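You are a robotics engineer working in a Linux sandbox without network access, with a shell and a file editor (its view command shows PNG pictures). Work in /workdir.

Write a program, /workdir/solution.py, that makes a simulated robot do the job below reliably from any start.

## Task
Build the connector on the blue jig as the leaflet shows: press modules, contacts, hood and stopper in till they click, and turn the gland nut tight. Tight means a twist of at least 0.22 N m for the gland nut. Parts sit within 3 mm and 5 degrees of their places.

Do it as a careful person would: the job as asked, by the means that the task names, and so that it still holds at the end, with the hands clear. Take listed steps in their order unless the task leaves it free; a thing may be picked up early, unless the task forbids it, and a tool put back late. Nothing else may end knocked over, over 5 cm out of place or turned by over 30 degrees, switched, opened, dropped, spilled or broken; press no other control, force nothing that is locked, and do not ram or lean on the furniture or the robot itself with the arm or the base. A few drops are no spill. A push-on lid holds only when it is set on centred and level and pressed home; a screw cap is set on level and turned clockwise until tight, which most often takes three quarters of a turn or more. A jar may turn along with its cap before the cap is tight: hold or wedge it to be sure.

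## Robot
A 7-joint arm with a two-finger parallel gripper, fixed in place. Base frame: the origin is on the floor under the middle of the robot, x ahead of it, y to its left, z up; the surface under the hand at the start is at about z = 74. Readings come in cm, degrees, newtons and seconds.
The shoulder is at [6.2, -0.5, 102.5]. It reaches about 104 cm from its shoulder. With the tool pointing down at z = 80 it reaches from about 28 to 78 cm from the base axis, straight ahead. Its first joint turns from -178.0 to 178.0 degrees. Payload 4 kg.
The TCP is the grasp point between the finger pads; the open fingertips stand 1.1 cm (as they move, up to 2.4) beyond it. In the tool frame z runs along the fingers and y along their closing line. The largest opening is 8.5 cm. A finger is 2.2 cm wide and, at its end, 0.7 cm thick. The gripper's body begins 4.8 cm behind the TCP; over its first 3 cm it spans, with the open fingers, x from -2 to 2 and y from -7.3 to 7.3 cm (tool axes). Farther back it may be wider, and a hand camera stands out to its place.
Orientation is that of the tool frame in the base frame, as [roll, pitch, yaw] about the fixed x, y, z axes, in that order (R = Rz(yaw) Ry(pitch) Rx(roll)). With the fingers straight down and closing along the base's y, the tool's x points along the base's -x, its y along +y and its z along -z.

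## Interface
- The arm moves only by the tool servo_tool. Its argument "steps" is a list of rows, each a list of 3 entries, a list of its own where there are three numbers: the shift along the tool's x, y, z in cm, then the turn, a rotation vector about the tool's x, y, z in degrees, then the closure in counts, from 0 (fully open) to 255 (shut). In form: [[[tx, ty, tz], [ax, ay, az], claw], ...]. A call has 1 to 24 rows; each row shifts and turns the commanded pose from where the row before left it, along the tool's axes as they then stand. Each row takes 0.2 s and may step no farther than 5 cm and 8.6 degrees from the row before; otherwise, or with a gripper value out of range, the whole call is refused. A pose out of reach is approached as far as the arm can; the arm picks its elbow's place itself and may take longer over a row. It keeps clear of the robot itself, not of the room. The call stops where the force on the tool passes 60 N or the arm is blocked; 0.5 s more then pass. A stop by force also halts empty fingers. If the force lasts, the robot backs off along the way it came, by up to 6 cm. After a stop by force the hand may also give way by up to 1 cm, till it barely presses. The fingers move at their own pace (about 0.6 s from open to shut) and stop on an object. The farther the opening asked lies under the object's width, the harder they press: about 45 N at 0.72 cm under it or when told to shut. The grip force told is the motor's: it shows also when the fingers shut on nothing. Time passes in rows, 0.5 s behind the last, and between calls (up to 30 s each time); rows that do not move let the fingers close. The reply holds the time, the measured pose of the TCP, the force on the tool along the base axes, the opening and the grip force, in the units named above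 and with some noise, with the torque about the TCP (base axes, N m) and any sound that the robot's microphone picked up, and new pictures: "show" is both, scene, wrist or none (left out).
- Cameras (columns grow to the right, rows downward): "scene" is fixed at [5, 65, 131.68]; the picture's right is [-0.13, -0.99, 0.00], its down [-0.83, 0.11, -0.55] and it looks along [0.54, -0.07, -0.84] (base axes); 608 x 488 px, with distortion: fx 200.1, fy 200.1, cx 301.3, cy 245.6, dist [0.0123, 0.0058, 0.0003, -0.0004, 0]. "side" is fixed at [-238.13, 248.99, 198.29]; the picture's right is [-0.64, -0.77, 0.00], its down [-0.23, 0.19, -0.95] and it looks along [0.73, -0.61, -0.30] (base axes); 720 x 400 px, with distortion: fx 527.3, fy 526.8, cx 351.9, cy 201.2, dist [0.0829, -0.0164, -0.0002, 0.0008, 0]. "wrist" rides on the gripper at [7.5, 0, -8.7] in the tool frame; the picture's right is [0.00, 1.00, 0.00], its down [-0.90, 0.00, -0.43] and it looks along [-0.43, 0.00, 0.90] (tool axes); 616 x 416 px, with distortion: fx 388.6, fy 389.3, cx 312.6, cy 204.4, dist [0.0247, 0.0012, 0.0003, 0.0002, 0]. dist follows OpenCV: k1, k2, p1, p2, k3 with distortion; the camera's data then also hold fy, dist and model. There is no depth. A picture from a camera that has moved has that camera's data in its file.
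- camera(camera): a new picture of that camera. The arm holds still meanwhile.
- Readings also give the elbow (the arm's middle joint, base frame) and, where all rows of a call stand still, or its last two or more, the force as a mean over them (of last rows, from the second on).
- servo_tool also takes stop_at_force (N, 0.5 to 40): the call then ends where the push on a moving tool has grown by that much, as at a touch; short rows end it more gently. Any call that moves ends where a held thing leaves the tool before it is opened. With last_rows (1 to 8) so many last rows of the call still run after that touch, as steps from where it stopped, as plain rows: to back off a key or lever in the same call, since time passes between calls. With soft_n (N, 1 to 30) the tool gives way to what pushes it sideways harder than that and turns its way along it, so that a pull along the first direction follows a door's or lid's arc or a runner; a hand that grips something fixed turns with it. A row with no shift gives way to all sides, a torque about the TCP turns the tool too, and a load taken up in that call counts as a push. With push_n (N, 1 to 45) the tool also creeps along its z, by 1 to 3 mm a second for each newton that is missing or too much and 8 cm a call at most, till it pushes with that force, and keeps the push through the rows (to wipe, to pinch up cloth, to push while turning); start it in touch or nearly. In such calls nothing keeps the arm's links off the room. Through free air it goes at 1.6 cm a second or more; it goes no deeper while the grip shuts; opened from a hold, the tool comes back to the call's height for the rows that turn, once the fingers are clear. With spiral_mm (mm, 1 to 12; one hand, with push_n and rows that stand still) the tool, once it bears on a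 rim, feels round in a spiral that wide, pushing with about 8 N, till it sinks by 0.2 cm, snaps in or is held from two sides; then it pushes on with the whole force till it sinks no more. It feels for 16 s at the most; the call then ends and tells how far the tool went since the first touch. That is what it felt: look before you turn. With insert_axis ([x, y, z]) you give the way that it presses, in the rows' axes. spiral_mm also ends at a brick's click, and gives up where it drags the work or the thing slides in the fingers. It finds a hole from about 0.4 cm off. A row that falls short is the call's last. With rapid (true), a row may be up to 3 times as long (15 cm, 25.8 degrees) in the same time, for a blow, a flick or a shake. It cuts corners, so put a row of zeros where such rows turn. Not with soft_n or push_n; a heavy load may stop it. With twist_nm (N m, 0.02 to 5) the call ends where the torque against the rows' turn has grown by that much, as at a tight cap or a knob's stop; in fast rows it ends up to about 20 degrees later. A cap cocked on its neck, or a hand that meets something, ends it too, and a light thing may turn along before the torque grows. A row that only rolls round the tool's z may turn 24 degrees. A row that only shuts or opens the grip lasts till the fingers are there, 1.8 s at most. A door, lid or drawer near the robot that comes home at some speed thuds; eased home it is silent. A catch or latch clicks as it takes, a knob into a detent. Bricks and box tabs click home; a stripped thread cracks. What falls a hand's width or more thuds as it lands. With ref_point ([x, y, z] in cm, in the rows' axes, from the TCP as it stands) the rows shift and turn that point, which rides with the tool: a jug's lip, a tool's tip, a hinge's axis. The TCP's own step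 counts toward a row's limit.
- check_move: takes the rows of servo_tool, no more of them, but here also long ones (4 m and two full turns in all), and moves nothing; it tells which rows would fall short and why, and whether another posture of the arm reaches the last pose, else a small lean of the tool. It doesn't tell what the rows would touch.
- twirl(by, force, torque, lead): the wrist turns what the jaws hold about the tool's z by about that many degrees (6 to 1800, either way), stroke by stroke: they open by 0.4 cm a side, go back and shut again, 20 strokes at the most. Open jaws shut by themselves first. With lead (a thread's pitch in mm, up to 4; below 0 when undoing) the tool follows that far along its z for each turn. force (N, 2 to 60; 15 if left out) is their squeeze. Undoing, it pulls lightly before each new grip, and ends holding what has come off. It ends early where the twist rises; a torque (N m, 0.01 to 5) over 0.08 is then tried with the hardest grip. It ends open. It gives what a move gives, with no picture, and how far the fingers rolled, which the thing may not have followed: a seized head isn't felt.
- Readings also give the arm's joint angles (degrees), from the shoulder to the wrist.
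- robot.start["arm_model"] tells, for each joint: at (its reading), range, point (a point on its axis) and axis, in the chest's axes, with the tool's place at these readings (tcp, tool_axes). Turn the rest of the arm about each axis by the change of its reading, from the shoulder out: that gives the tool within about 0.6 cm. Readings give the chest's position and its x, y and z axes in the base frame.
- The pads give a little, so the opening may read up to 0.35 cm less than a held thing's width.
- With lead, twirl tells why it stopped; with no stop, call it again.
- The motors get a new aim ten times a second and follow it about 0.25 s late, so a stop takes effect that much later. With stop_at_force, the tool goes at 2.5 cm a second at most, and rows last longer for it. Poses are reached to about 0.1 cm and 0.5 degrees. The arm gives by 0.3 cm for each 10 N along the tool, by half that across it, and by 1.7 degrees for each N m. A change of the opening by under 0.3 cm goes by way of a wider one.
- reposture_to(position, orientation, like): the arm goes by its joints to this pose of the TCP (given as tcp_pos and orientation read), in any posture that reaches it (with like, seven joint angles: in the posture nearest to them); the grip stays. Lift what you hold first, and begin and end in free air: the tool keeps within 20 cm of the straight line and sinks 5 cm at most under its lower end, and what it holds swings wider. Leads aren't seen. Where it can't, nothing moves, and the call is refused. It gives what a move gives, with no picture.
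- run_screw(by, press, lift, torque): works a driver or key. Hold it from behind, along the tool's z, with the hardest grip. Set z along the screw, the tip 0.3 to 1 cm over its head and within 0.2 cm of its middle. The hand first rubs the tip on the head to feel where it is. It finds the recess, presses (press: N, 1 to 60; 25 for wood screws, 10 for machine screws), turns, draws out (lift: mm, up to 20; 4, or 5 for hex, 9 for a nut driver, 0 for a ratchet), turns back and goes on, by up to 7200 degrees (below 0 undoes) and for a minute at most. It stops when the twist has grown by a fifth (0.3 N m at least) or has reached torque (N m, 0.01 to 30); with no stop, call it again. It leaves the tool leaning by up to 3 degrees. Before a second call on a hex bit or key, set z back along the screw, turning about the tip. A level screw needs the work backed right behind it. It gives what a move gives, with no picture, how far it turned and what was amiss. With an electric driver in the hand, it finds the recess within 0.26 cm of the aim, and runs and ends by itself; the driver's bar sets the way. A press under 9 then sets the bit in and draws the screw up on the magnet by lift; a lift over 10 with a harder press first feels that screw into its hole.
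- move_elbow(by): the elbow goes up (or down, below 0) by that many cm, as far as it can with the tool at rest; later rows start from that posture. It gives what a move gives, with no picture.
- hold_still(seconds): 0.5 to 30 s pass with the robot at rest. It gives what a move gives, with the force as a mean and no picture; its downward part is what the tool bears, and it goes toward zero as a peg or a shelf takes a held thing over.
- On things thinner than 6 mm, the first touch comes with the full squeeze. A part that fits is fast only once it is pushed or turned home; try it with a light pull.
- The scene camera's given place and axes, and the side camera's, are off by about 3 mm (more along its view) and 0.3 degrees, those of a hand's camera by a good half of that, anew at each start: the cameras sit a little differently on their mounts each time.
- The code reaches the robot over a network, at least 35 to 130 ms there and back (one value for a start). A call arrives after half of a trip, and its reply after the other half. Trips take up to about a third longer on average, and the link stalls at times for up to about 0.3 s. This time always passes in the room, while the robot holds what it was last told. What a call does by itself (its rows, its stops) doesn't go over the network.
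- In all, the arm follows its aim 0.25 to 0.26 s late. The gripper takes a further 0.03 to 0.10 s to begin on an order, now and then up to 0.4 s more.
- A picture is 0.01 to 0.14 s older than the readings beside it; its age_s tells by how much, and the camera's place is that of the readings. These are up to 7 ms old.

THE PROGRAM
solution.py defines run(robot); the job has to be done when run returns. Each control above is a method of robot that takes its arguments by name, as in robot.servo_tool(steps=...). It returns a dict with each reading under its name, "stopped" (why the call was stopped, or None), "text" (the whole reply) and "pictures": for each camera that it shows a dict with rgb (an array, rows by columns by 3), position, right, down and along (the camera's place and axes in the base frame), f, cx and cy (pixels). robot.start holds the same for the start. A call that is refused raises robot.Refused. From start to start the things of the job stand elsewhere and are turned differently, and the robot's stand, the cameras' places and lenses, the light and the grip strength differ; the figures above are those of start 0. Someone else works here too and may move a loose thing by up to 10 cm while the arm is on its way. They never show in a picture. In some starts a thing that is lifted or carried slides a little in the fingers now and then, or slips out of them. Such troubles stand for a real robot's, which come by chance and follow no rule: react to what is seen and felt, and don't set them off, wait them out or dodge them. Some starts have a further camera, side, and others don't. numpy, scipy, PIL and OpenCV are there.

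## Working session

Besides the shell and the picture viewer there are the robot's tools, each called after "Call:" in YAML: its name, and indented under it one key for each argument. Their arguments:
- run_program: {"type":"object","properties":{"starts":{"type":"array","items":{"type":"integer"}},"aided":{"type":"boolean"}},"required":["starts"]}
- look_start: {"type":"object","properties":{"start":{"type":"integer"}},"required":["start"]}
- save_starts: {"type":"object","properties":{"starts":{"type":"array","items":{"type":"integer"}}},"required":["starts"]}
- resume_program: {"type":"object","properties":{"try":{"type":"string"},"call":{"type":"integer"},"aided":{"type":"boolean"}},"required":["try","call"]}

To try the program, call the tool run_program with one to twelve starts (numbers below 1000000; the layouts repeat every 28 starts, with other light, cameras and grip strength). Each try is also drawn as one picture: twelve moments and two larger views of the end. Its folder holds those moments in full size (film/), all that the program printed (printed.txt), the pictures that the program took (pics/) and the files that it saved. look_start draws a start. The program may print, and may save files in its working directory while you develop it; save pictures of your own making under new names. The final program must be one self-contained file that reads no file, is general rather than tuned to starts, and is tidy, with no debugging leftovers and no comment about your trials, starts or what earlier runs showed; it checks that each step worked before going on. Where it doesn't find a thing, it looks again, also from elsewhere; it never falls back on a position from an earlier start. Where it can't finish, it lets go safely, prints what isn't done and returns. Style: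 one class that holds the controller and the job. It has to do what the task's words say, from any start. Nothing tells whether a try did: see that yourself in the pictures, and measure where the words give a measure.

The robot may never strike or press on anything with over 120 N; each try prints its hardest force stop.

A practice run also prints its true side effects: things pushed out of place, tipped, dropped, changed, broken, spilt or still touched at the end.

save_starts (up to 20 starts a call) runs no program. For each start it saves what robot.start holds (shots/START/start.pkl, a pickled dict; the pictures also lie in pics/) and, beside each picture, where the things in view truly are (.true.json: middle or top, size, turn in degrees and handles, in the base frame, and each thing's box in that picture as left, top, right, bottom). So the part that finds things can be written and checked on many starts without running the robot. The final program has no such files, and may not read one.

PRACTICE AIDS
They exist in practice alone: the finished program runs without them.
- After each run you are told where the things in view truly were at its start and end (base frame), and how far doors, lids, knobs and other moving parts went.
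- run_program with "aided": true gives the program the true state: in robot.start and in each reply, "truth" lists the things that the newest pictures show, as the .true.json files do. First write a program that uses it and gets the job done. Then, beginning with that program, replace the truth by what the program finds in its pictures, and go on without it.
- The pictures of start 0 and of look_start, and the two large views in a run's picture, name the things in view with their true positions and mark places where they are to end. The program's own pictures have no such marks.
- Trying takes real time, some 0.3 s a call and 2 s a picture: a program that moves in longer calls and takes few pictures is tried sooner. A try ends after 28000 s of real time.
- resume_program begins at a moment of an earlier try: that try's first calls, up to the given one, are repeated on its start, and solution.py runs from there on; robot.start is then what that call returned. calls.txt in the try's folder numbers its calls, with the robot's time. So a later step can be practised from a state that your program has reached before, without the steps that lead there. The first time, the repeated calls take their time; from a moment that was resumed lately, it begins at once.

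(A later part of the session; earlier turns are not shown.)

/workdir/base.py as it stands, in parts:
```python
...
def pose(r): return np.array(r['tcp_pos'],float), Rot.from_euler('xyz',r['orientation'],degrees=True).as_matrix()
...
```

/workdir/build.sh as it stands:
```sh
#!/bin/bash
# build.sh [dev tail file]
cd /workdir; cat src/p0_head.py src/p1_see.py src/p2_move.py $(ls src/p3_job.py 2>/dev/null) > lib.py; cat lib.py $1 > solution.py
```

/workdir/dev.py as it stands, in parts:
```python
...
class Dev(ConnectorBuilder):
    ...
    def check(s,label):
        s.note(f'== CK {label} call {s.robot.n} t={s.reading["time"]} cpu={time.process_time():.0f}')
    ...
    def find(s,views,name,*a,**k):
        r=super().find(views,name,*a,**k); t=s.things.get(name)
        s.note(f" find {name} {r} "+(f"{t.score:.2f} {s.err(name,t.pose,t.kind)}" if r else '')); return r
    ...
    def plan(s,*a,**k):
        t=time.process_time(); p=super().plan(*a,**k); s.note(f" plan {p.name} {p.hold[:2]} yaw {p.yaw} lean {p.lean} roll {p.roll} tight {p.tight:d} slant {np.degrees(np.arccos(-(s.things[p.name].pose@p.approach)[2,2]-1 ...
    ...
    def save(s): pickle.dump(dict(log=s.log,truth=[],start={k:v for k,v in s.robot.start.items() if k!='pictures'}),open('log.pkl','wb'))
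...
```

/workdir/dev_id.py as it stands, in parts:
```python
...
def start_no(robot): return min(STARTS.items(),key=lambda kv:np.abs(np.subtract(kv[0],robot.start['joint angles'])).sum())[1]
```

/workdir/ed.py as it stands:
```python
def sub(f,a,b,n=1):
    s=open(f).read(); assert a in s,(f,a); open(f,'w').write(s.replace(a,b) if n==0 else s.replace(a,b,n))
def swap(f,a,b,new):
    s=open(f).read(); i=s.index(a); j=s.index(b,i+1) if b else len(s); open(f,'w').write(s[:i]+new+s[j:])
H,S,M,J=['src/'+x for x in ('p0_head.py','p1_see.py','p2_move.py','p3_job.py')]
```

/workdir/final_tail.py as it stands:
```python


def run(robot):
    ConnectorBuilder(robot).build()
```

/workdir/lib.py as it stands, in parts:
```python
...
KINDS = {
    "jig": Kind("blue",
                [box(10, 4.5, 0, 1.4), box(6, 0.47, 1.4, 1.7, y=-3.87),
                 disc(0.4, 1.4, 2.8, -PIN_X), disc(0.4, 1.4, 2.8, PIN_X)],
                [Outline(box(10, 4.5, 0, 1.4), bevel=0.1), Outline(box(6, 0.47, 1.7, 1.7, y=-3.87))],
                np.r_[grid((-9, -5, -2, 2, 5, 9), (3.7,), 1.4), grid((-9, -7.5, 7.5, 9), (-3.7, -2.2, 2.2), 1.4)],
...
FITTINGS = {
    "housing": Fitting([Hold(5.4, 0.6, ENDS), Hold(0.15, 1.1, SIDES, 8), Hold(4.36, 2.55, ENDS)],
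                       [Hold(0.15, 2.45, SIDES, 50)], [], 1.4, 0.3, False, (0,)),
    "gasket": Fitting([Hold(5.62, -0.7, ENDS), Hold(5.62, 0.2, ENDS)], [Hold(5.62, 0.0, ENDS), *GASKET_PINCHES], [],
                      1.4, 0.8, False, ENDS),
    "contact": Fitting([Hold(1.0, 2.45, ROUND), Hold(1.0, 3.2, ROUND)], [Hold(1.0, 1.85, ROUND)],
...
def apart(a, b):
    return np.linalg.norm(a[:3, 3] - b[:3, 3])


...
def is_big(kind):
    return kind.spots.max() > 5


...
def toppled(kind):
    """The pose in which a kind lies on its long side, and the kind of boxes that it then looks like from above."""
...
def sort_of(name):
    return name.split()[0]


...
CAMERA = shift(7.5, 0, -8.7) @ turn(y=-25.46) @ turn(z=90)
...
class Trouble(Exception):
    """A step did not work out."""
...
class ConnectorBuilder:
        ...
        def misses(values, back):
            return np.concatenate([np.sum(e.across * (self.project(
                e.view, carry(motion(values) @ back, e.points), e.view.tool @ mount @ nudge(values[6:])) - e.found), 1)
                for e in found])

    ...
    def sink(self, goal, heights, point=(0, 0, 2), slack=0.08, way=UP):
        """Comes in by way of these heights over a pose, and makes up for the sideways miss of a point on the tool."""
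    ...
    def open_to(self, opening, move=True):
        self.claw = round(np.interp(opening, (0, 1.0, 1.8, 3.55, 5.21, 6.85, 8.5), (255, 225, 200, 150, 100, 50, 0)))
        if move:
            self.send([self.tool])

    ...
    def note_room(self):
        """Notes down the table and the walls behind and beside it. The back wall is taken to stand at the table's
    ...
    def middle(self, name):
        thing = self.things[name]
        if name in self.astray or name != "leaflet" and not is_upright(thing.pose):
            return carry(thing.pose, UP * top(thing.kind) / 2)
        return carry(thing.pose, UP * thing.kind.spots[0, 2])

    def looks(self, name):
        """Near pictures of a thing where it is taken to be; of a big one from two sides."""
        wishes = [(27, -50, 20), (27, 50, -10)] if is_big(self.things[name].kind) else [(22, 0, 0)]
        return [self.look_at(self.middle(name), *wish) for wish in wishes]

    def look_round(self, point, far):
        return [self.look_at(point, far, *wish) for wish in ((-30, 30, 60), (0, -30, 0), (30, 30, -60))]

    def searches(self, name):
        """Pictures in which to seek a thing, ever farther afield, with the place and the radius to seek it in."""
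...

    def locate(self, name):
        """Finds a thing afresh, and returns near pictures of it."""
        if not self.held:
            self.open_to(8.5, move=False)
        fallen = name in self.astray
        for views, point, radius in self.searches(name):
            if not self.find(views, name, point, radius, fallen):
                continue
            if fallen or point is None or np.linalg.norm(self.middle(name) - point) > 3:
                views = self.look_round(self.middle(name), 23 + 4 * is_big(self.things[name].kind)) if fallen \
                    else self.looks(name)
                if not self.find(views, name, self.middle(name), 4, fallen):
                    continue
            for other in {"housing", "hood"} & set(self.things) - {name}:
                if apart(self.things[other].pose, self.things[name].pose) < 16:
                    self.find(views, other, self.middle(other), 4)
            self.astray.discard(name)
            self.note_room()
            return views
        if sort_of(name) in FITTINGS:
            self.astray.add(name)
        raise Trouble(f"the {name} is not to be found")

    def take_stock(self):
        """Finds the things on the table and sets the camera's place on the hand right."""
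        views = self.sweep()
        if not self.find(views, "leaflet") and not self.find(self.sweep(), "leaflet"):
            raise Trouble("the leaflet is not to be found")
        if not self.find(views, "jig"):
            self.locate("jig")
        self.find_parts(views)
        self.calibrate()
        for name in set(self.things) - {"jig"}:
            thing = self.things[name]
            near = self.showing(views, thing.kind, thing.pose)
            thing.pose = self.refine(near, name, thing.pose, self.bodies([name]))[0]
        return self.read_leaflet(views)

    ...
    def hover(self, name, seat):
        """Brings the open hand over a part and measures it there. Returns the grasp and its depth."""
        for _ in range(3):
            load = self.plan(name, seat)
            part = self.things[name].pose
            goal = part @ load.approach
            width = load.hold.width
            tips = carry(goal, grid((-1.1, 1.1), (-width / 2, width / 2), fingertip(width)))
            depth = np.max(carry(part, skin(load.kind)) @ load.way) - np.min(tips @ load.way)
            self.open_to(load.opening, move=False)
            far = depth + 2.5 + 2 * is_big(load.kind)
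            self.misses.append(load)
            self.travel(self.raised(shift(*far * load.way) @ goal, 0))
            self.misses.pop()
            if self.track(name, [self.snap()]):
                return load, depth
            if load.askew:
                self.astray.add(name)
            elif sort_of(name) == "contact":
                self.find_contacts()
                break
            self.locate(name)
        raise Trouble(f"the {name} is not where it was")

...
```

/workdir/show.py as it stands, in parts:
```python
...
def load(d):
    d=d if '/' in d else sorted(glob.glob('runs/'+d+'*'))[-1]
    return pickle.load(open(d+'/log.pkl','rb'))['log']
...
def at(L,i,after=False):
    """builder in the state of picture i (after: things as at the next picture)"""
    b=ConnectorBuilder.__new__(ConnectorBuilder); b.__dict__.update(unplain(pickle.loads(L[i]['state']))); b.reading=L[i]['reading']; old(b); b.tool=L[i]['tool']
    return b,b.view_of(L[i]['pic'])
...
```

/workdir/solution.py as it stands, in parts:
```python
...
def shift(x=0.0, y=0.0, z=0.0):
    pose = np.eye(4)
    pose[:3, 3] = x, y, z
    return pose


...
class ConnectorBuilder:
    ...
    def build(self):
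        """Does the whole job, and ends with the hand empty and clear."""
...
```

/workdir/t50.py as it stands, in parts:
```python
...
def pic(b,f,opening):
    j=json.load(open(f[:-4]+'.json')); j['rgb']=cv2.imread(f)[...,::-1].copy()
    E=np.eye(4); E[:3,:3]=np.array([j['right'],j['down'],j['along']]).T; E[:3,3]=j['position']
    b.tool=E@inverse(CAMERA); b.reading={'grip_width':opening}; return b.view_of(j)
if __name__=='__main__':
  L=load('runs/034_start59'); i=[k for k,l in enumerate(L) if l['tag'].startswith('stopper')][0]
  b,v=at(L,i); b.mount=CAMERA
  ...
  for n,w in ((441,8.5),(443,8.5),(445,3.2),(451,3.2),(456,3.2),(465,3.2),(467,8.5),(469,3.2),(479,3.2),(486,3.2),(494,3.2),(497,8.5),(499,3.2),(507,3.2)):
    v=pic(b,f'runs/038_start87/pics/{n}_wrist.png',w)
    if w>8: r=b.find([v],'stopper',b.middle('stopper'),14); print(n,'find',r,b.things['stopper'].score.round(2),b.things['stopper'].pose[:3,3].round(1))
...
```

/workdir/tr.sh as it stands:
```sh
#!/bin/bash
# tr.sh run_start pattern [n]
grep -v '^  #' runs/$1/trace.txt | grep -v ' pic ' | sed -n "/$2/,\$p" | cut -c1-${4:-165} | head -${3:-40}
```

```bash
cd /workdir && cp -r src src_038 && python - <<'E'
exec(open('ed.py').read())
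swap(J,'    def locate(self, name):','    def take_stock(self):','''    def locate(self, name):
        """Finds a thing afresh, and returns near pictures of it. A small part that is not plainly seen to stand
        is sought again as one that may have toppled."""
        if not self.held:
            self.open_to(8.5, move=False)
        big = is_big(KINDS[sort_of(name)])
        for views, point, radius in self.searches(name):
            fallen = name in self.astray
            found = self.find(views, name, point, radius, fallen)
            if found and (fallen or point is None or np.linalg.norm(self.middle(name) - point) > 3):
                views = self.look_round(self.middle(name), 23 + 4 * big) if fallen else self.looks(name)
                found = self.find(views, name, self.middle(name), 4, fallen)
            if not (big or fallen or found and self.things[name].score > 0.85):
                self.astray.add(name)
            elif found:
                for other in {"housing", "hood"} & set(self.things) - {name}:
                    if apart(self.things[other].pose, self.things[name].pose) < 16:
                        self.find(views, other, self.middle(other), 4)
                self.astray.discard(name)
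                self.note_room()
                return views
        if sort_of(name) in FITTINGS:
            self.astray.add(name)
        raise Trouble(f"the {name} is not to be found")

''')
sub(J,'''        self.misses.append(load)
        self.sink(goal, (depth''','''        self.misses.append(load)
        if load.askew or not is_big(load.kind) and sort_of(name) != "contact":
            self.astray.add(name)  # a grasp that fails may topple it
        self.sink(goal, (depth''')
sub(J,'''        self.misses.pop()
        load.grip = load.taken''','''        self.misses.pop()
        self.astray.discard(name)
        load.grip = load.taken''')
E
./build.sh "dev.py dev_a.py"; cat dev_a.py; export OMP_NUM_THREADS=1 OPENBLAS_NUM_THREADS=1; cat > t51.py <<'E'
from t50 import *
L=load('runs/034_start59'); i=[k for k,l in enumerate(L) if l['tag'].startswith('stopper')][0]
for group in (((441,8.5),(443,8.5),(445,3.2)),((445,3.2),(451,3.2),(456,3.2))):
    b,v=at(L,i); b.mount=CAMERA
    V=[pic(b,f'runs/038_start87/pics/{n}_wrist.png',w) for n,w in group]
    r=b.find(V,'stopper',b.middle('stopper'),15,True); t=b.things['stopper']; print(r,t.score,b.middle('stopper').round(1),np.degrees(np.arccos(t.pose[2,2])).round())
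    p=b.plan('stopper',(0,0,12.55)); print(p.hold[:2],p.yaw,p.lean,p.tight,p.cost)
E
python t51.py
```

```text
def run(robot):
    d=Dev(robot)
    try:
        d.build(); d.check('end'); d.tag='end'; d.looks('jig')
    except Exception:
        traceback.print_exc(limit=-3)
    finally: d.save()
True 0.6491026683190594 [15.5 54.9 74.5] 70.0
(1.8, 0.85) 195 -18 False 12.864336920193924
True 0.5813628126132657 [15.5 54.8 74.5] 71.0
(1.8, 0.85) 195 -36 False 11.224686791527079
```

```bash
cd /workdir && cat > dev_s.py <<'E'
class Silent(Drop):
    def drop(s,mode,seat):
        s.silent=(s.held.name,OFF[s.no]); super().drop(mode,seat)
    def back_off(s,put_down):
        super().back_off(put_down)
        if getattr(s,'silent',None):
            n,o=s.silent; s.silent=None; p=s.things[n].pose; s.things[n].pose=shift(p[0,3]+o[0],p[1,3]+o[1],s.table_z); s.astray.discard(n); s.second_look=False
def run(robot):
    d=Silent(robot); d.no=start_no(robot); d.subset,d.inject=PLAN[d.no]; print(d.subset,d.inject)
    try:
        d.build(); d.check('end')
    except Exception:
        traceback.print_exc(limit=-3)
    finally: d.save()
E
cat > dev_p.py <<'E'
CAP=1100
PLAN={3:([0,14,15,16,17],{'stopper':[('tilt',0,40,0)]}),
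 4:([0,14,15,16,17],{'stopper':[('tilt',0,45,0)]}),
 7:([0,14,15],{'grommet':[('tilt',0,50,0)]}),
 8:([0,14,15],{'grommet':[('tilt',0,50,0)]}),
 9:([0,14,15,16],{'nut':[('tilt',0,55,0)]}),
 12:([0,1,2,3],{'white':[('tilt',0,50,0)]}),
}
OFF={3:(0,0),4:(4,-3),7:(0,0),8:(-5,3),9:(0.5,0),12:(3,3)}
E
./build.sh "dev.py dev_id.py dev_p.py dev_d.py dev_s.py"; python -c "import ast;ast.parse(open('solution.py').read())"
```

```text
(no output)
```

Call:
run_program:
  starts: [3,4,7,8,9,12]
  aided: true

```text
start 3: the program ran to its end; ended at 494 s after 216 calls; force stops 0; side effects: none; picture: runs/039_start3/film.png
truly, at the start (base frame, cm): connector jig middle [44.8, 32.5, 75.4], turned -97.0 degrees; connector housing middle [60.9, 18.6, 76.5], turned 22.0 degrees; housing gasket middle [68.3, 5.3, 76.5], turned -47.0 degrees; rubber grommet middle [23.1, 68.7, 78.0], turned -45.0 degrees; orange module middle [34.2, 65.0, 79.0], turned -45.0 degrees; power contact middle [15.8, 61.3, 76.7], turned -45.0 degrees; power contact middle [19.5, 65.0, 76.7], turned -45.0 degrees; white module middle [26.8, 72.4, 79.0], turned -45.0 degrees; power contact middle [19.5, 57.6, 76.7], turned -45.0 degrees; power contact middle [23.2, 61.3, 76.7], turned -45.0 degrees; blue module middle [37.9, 61.4, 79.0], turned -45.0 degrees; power contact middle [23.2, 54.0, 76.7], turned -45.0 degrees; power contact middle [26.9, 57.7, 76.7], turned -45.0 degrees; green module middle [30.5, 68.7, 79.0], turned -45.0 degrees; power contact middle [26.9, 50.3, 76.7], turned -45.0 degrees; power contact middle [30.6, 54.0, 76.7], turned -45.0 degrees
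truly, at the end (base frame, cm): connector jig middle [44.8, 32.5, 75.4], turned -97.0 degrees; connector housing middle [44.8, 32.5, 77.3], turned -97.0 degrees; housing gasket middle [68.3, 5.3, 76.5], turned -47.0 degrees; orange module middle [34.2, 65.0, 79.0], turned -45.0 degrees; power contact middle [15.8, 61.3, 76.7], turned -45.0 degrees; power contact middle [19.5, 65.0, 76.7], turned -45.0 degrees; white module middle [26.8, 72.4, 79.0], turned -45.0 degrees; power contact middle [19.5, 57.6, 76.7], turned -45.0 degrees; power contact middle [23.2, 61.3, 76.7], turned -45.0 degrees; blue module middle [37.9, 61.4, 79.0], turned -45.0 degrees; power contact middle [23.2, 54.0, 76.7], turned -45.0 degrees; power contact middle [26.9, 57.7, 76.7], turned -45.0 degrees; green module middle [30.5, 68.7, 79.0], turned -45.0 degrees; power contact middle [26.9, 50.3, 76.7], turned -45.0 degrees; power contact middle [30.6, 54.0, 76.7], turned -45.0 degrees; connector hood middle [44.8, 32.5, 82.5], turned 83.0 degrees
[0, 14, 15, 16, 17] {'stopper': [('tilt', 0, 40, 0)]}
Trouble: injected drop
Trouble: the fingers did not shut on the stopper
The connector is built.

start 4: the program ran to its end; ended at 702 s after 305 calls; force stops 0; side effects: none; picture: runs/039_start4/film.png
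truly, at the start (base frame, cm): connector jig middle [45.0, 17.3, 75.4], turned 14.0 degrees; connector housing middle [70.9, 6.6, 78.1], turned -54.0 degrees; housing gasket middle [63.9, 1.6, 76.5], turned -54.0 degrees; orange module middle [26.3, 55.1, 79.0], turned -44.0 degrees; white module middle [18.8, 62.3, 79.0], turned -44.0 degrees; blue module middle [27.3, 47.9, 79.0], turned -133.0 degrees; green module middle [22.6, 58.7, 79.0], turned -44.0 degrees; connector hood middle [77.9, 11.7, 80.2], turned -54.0 degrees; gland nut middle [20.8, 53.2, 78.0], turned -44.0 degrees; connector leaflet middle [54.3, 40.0, 87.3], turned -46.0 degrees; connector parts block middle [19.0, 51.3, 75.6], turned -44.0 degrees
truly, at the end (base frame, cm): connector jig middle [45.0, 17.3, 75.4], turned 14.0 degrees; connector housing middle [45.0, 17.3, 77.3], turned 14.0 degrees; housing gasket middle [63.9, 1.6, 76.5], turned -54.0 degrees; orange module middle [26.3, 55.1, 79.0], turned -44.0 degrees; white module middle [18.8, 62.3, 79.0], turned -44.0 degrees; blue module middle [27.3, 47.9, 79.0], turned -133.0 degrees; green module middle [22.6, 58.7, 79.0], turned -44.0 degrees; connector hood middle [45.0, 17.3, 82.5], turned 15.0 degrees; gland nut middle [45.0, 17.3, 86.8], turned -88.0 degrees; gland stopper middle [45.0, 17.3, 87.9], turned -76.0 degrees; connector leaflet middle [54.3, 40.0, 87.3], turned -46.0 degrees; connector shell rest middle [70.9, 6.6, 75.1], turned -54.0 degrees
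[0, 14, 15, 16, 17] {'stopper': [('tilt', 0, 45, 0)]}
Trouble: injected drop
Trouble: the fingers did not shut on the stopper
Trouble: the fingers touched something beside the stopper
The connector is built.

start 7: the program ran to its end; ended at 382 s after 162 calls; force stops 0; side effects: none; picture: runs/039_start7/film.png
truly, at the start (base frame, cm): connector jig middle [41.2, 6.3, 75.4], turned 74.0 degrees; connector housing middle [55.4, -24.5, 78.1], turned -85.0 degrees; housing gasket middle [46.9, -25.2, 76.5], turned -85.0 degrees; rubber grommet middle [52.5, 53.8, 78.0], turned -90.0 degrees; orange module middle [57.8, 43.4, 79.0], turned -90.0 degrees; power contact middle [42.1, 53.7, 76.7], turned -90.0 degrees; power contact middle [47.3, 53.7, 76.7], turned -90.0 degrees; white module middle [57.7, 53.8, 79.0], turned -90.0 degrees; power contact middle [42.2, 48.5, 76.7], turned -90.0 degrees; power contact middle [47.4, 48.5, 76.7], turned -90.0 degrees; blue module middle [57.8, 38.2, 79.0], turned -90.0 degrees; power contact middle [42.2, 43.3, 76.7], turned -90.0 degrees; power contact middle [47.4, 43.3, 76.7], turned -90.0 degrees; green module middle [57.8, 48.6, 79.0], turned -90.0 degrees; power contact middle [42.2, 38.1, 76.7], turned -90.0 degrees; power contact middle [47.4, 38.1, 76.7], turned -90.0 degrees
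truly, at the end (base frame, cm): connector jig middle [41.2, 6.3, 75.4], turned 74.0 degrees; connector housing middle [41.2, 6.3, 77.3], turned 74.0 degrees; housing gasket middle [46.9, -25.2, 76.5], turned -85.0 degrees; rubber grommet middle [41.2, 6.4, 86.3], turned -86.0 degrees; orange module middle [57.8, 43.4, 79.0], turned -90.0 degrees; power contact middle [42.1, 53.7, 76.7], turned -90.0 degrees; power contact middle [47.3, 53.7, 76.7], turned -90.0 degrees; white module middle [57.7, 53.8, 79.0], turned -90.0 degrees; power contact middle [42.2, 48.5, 76.7], turned -90.0 degrees; power contact middle [47.4, 48.5, 76.7], turned -90.0 degrees; blue module middle [57.8, 38.2, 79.0], turned -90.0 degrees; power contact middle [42.2, 43.3, 76.7], turned -90.0 degrees; power contact middle [47.4, 43.3, 76.7], turned -90.0 degrees; green module middle [57.8, 48.6, 79.0], turned -90.0 degrees; power contact middle [42.2, 38.1, 76.7], turned -90.0 degrees; power contact middle [47.4, 38.1, 76.7], turned -90.0 degrees
[0, 14, 15] {'grommet': [('tilt', 0, 50, 0)]}
Trouble: injected drop
Trouble: stopped on the way: stopped in row 8: the held thing left the tool; the commanded pose is now the measured one
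The connector is built.

start 8: the program ran to its end; ended at 378 s after 152 calls; force stops 0; side effects: none; picture: runs/039_start8/film.png
truly, at the start (base frame, cm): connector jig middle [45.5, 24.7, 75.4], turned -147.0 degrees; connector housing middle [66.4, 7.7, 78.1], turned -38.0 degrees; housing gasket middle [61.1, 1.0, 76.5], turned -38.0 degrees; orange module middle [24.6, 61.6, 79.0], turned -43.0 degrees; white module middle [17.0, 68.7, 79.0], turned -43.0 degrees; blue module middle [25.9, 55.8, 79.0], turned -140.0 degrees; green module middle [20.8, 65.1, 79.0], turned -43.0 degrees; connector hood middle [75.7, 20.2, 78.0], turned -46.0 degrees; gland nut middle [19.1, 59.6, 78.0], turned -43.0 degrees; gland stopper middle [27.9, 38.5, 75.3], turned 35.0 degrees; connector leaflet middle [54.4, 47.3, 87.3], turned -45.0 degrees; connector parts block middle [17.3, 57.7, 75.6], turned -43.0 degrees; connector shell rest middle [66.4, 7.7, 75.1], turned -38.0 degrees
truly, at the end (base frame, cm): connector jig middle [45.5, 24.7, 75.4], turned -147.0 degrees; connector housing middle [45.5, 24.7, 77.3], turned -147.0 degrees; housing gasket middle [61.1, 1.0, 76.5], turned -38.0 degrees; rubber grommet middle [45.5, 24.7, 86.3], turned 78.0 degrees; orange module middle [24.6, 61.6, 79.0], turned -43.0 degrees; power contact middle [6.3, 57.3, 76.7], turned -43.0 degrees; power contact middle [9.9, 61.1, 76.7], turned -43.0 degrees; white module middle [17.0, 68.7, 79.0], turned -43.0 degrees; power contact middle [10.1, 53.8, 76.7], turned -43.0 degrees; power contact middle [13.6, 57.6, 76.7], turned -43.0 degrees; blue module middle [25.9, 55.8, 79.0], turned -140.0 degrees; power contact middle [13.9, 50.2, 76.7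], turned -43.0 degrees; power contact middle [17.4, 54.0, 76.7], turned -43.0 degrees; green module middle [20.8, 65.1, 79.0], turned -43.0 degrees; power contact middle [17.7, 46.7, 76.7], turned -43.0 degrees; power contact middle [21.2, 50.4, 76.7], turned -43.0 degrees
[0, 14, 15] {'grommet': [('tilt', 0, 50, 0)]}
Trouble: the hood has left the fingers
Trouble: injected drop
The connector is built.

start 9: the program ran to its end; ended at 506 s after 221 calls; force stops 0; side effects: none; picture: runs/039_start9/film.png
truly, at the start (base frame, cm): connector jig middle [38.8, 22.8, 75.4], turned -52.0 degrees; connector housing middle [67.9, 12.0, 78.1], turned -38.0 degrees; housing gasket middle [62.6, 5.2, 76.5], turned -38.0 degrees; orange module middle [27.6, 66.5, 79.0], turned -48.0 degrees; white module middle [20.7, 74.3, 79.0], turned -48.0 degrees; blue module middle [31.0, 62.6, 79.0], turned -48.0 degrees; green module middle [24.1, 70.4, 79.0], turned -48.0 degrees; connector hood middle [73.1, 18.8, 80.2], turned -38.0 degrees; gland nut middle [22.0, 65.0, 78.0], turned -48.0 degrees; connector leaflet middle [52.2, 45.9, 87.3], turned -44.0 degrees
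truly, at the end (base frame, cm): connector jig middle [38.8, 22.8, 75.4], turned -52.0 degrees; connector housing middle [38.8, 22.8, 77.3], turned -52.0 degrees; housing gasket middle [62.6, 5.2, 76.5], turned -38.0 degrees; rubber grommet middle [38.8, 22.8, 86.3], turned -161.0 degrees; orange module middle [27.6, 66.5, 79.0], turned -48.0 degrees; white module middle [20.7, 74.3, 79.0], turned -48.0 degrees; blue module middle [31.0, 62.6, 79.0], turned -48.0 degrees; green module middle [24.1, 70.4, 79.0], turned -48.0 degrees; connector hood middle [38.8, 22.8, 82.5], turned -51.0 degrees; gland nut middle [38.8, 22.8, 86.8], turned 34.0 degrees; connector leaflet middle [52.2, 45.9, 87.3], turned -44.0 degrees; connector shell rest middle [67.9, 12.0, 75.1], turned -38.0 degrees
[0, 14, 15, 16] {'nut': [('tilt', 0, 55, 0)]}
Trouble: injected drop
The connector is built.

start 12: the program ran to its end; ended at 311 s after 138 calls; force stops 0; side effects: none; picture: runs/039_start12/film.png
truly, at the start (base frame, cm): connector jig middle [39.1, 36.5, 75.4], turned 122.0 degrees; connector housing middle [59.1, 19.3, 78.1], turned -42.0 degrees; housing gasket middle [53.3, 12.9, 76.5], turned -42.0 degrees; rubber grommet middle [5.9, 73.6, 78.0], turned -36.0 degrees; orange module middle [17.3, 65.4, 79.0], turned 42.0 degrees; power contact middle [-0.2, 65.1, 76.7], turned -36.0 degrees; power contact middle [2.8, 69.4, 76.7], turned -36.0 degrees; white module middle [8.9, 77.8, 79.0], turned -36.0 degrees; power contact middle [4.0, 62.1, 76.7], turned -36.0 degrees; power contact middle [7.1, 66.3, 76.7], turned -36.0 degrees; blue module middle [21.6, 68.7, 79.0], turned -36.0 degrees; power contact middle [8.3, 59.1, 76.7],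 turned -36.0 degrees; power contact middle [11.3, 63.3, 76.7], turned -36.0 degrees; green module middle [13.1, 74.8, 79.0], turned -36.0 degrees; connector hood middle [64.8, 25.7, 80.2], turned -42.0 degrees; gland nut middle [12.2, 69.1, 78.0], turned -36.0 degrees
truly, at the end (base frame, cm): connector jig middle [39.1, 36.6, 75.4], turned 122.0 degrees; connector housing middle [39.1, 36.6, 77.3], turned 122.0 degrees; housing gasket middle [39.1, 36.6, 78.1], turned 122.0 degrees; rubber grommet middle [5.9, 73.6, 78.0], turned -36.0 degrees; orange module middle [41.6, 32.6, 78.3], turned 122.0 degrees; power contact middle [-0.2, 65.1, 76.7], turned -36.0 degrees; power contact middle [2.8, 69.4, 76.7], turned -36.0 degrees; white module middle [39.9, 35.2, 78.3], turned -58.0 degrees; power contact middle [4.0, 62.1, 76.7], turned -36.0 degrees; power contact middle [7.1, 66.3, 76.7], turned -36.0 degrees; blue module middle [21.6, 68.7, 79.0], turned -36.0 degrees; power contact middle [8.3, 59.1, 76.7], turned -36.0 degrees; power contact middle [11.3, 63.3, 76.7], turned -36.0 degrees; green module middle [13.1, 74.8, 79.0], turned -36.0 degrees; connector hood middle [64.8, 25.6, 80.2], turned -42.0 degrees; gland nut middle [12.2, 69.1, 78.0], turned -36.0 degrees
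[0, 1, 2, 3] {'white': [('tilt', 0, 50, 0)]}
Trouble: injected drop
The connector is built.
```

```bash
cd /workdir && ./tr.sh 039_start4 'INJECT' 44 135; echo; ./tr.sh 039_start3 'INJECT' 22 135; echo; ./tr.sh 039_start7 'INJECT' 9 135
```

```text
 INJECT ('tilt', 0, 45, 0)
 TROUBLE injected drop
== CK stopper call 205 t=461.2 cpu=81
 plan stopper (1.8, 1.1) yaw 45 lean 0 roll 0 tight 0 slant 0 cost 0.03 cpu 0
 track stopper False m0.00 s0.68 [0. 0. 0. 0. 0. 0.] [33.36 27.26 75.34] err [ 7.16 -4.84  0.04] yaw -0.0 tilt 0.0/180
 find stopper True 1.00 [26.55 31.82 75.34] err [ 0.35 -0.28  0.04] yaw 0.0 tilt 0.0/180
 find stopper True 1.00 [26.2  32.07 75.34] err [ 0.   -0.03  0.04] yaw 0.0 tilt 0.0/180
 plan stopper (1.8, 1.1) yaw 15 lean 0 roll 0 tight 0 slant 0 cost 0.04 cpu 0
 track stopper True m0.63 s0.68 [0.22 0.43 0.   0.   0.   0.  ] [26.42 32.5  75.34] err [0.22 0.4  0.04] yaw 0.0 tilt 0.0/180
 TROUBLE the fingers did not shut on the stopper
== CK stopper call 220 t=484.2 cpu=84
 find stopper True 0.59 [26.34 32.1  75.37] err [0.04 0.   0.07] yaw 0.0 tilt 180.0/180
 find stopper True 0.62 [26.33 32.07 75.34] err [ 0.03 -0.03  0.04] yaw 0.0 tilt 180.0/180
 plan stopper (1.8, 0.85) yaw 285 lean -126 roll 0 tight 0 slant 54 cost 29.33 cpu 10
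 track stopper True m0.85 s0.95 [-0.03  0.08  0.    0.    0.   -0.  ] [26.3  32.15 75.34] err [0.   0.05 0.04] yaw 0.0 tilt 180.0/180
 TROUBLE the fingers touched something beside the stopper
== CK stopper call 239 t=545.3 cpu=110
 find stopper True 0.58 [26.34 32.08 75.36] err [ 0.04 -0.02  0.06] yaw 0.0 tilt 180.0/180
 find stopper True 0.67 [26.32 32.08 75.34] err [ 0.02 -0.02  0.04] yaw 0.0 tilt 180.0/180
 plan stopper (1.8, 0.85) yaw 210 lean 135 roll 0 tight 0 slant 45 cost 32.83 cpu 8
 track stopper True m0.94 s0.95 [ 0.05 -0.06  0.    0.    0.   -0.  ] [26.38 32.02 75.34] err [ 0.08 -0.08  0.04] yaw -0.0 tilt 180.0/1
 hold m0.88 s0.78 [-0.02  0.01  0.13  0.42 -0.28 -0.48] moved [-0.02  0.01  0.13] -0.3 [27.43 32.3  78.55] err [ 0.03  0.   -0.15] yaw 
 put down stopper [27.4  31.96 75.13] err [ 0.4  -0.54  0.33] yaw 0.0 tilt 90.3/73
 find stopper True 0.65 [26.99 32.52 74.83] err [-0.01  0.02  0.03] yaw 0.0 tilt 74.2/73
 find stopper True 0.71 [26.97 32.53 74.73] err [-0.03  0.03 -0.07] yaw -0.0 tilt 69.8/73
 plan stopper (1.8, 0.85) yaw 0 lean 36 roll 0 tight 0 slant 34 cost 10.25 cpu 1
 track stopper True m0.89 s0.51 [-0.14  0.15  0.    0.    0.   -0.2 ] [26.83 32.68 74.73] err [-0.17  0.18 -0.07] yaw -0.0 tilt 69.8/73
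 hold m1.00 s0.21 [-0.02 -0.   -0.13  0.01  0.27 -0.04] moved [-0.01 -0.   -0.13] 0.3 [44.78 17.07 91.97] err [-0.02 -0.03 -0.13] yaw 0
 track jig True m0.78 s0.18 [-0.05 -0.04  0.    0.    0.    0.11] [44.95 17.25 75.44] err [-0.05 -0.05  0.04] yaw 0.3 tilt 0.0/0
 inserted left 0.81 clicked False
 pressed left -0.00 clicked True
 TROUBLE None
== CK end call 305 t=702.3 cpu=144

 INJECT ('tilt', 0, 40, 0)
 TROUBLE injected drop
== CK stopper call 175 t=391.5 cpu=51
 plan stopper (1.8, 1.1) yaw 60 lean 0 roll 0 tight 0 slant 0 cost 0.02 cpu 0
 track stopper True m0.51 s0.54 [ 0.2  -0.55  0.    0.    0.    0.  ] [33.05 41.38 75.29]
 TROUBLE the fingers did not shut on the stopper
== CK stopper call 181 t=404.1 cpu=52
 find stopper True 0.61 [30.8  40.94 74.79]
 find stopper True 0.61 [30.79 40.98 74.77]
 plan stopper (1.8, 0.85) yaw 0 lean 36 roll 0 tight 0 slant 36 cost 7.31 cpu 1
 track stopper True m1.00 s0.51 [ 0.12 -0.    0.    0.    0.   -1.09] [30.9  40.99 74.77]
 hold m1.00 s0.21 [-0.04 -0.02 -0.16  0.04  0.26 -0.22] moved [-0.03 -0.01 -0.15] 0.3 [44.68 32.35 91.99]
 track jig True m0.98 s0.17 [-0.    0.03  0.    0.    0.   -0.1 ] [44.77 32.5  75.39] err [-0.03  0.   -0.01] yaw 0.1 tilt 0.0/0
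 inserted left 0.82 clicked False
 pressed left 0.05 clicked True
 TROUBLE None
== CK end call 216 t=493.8 cpu=73

 INJECT ('tilt', 0, 50, 0)
 TROUBLE injected drop
== CK grommet call 96 t=240.7 cpu=63
 plan grommet (1.7, 0.9) yaw 30 lean 0 roll 0 tight 0 slant 0 cost 0.39 cpu 0
 track grommet False m0.30 s1.00 [-0.34  0.53  0.    0.    0.    0.  ] [42.68 24.48 75.36] err [ 0.98 -1.72  0.46] yaw -0.0 tilt 0.0/90
 find grommet True 0.67 [42.15 25.58 75.36] err [ 0.45 -0.62  0.46] yaw -0.0 tilt 0.0/90
 find grommet True 0.88 [41.75 26.19 74.89] err [ 0.05 -0.01 -0.01] yaw -0.0 tilt 90.0/90
 find grommet True 0.93 [41.69 26.2  74.89] err [-0.01 -0.   -0.01] yaw -0.0 tilt 90.0/90
 plan grommet (1.7, 0.8) yaw 180 lean -45 roll 0 tight 0 slant 45 cost 8.02 cpu 1
```

```bash
cd /workdir && ./build.sh final_tail.py; python -c "
import ast;s=open('/workdir/solution.py').read();ast.parse(s);print(max(map(len,s.split('\n'))))"; cp solution.py final_v2.py
```

```text
120
```

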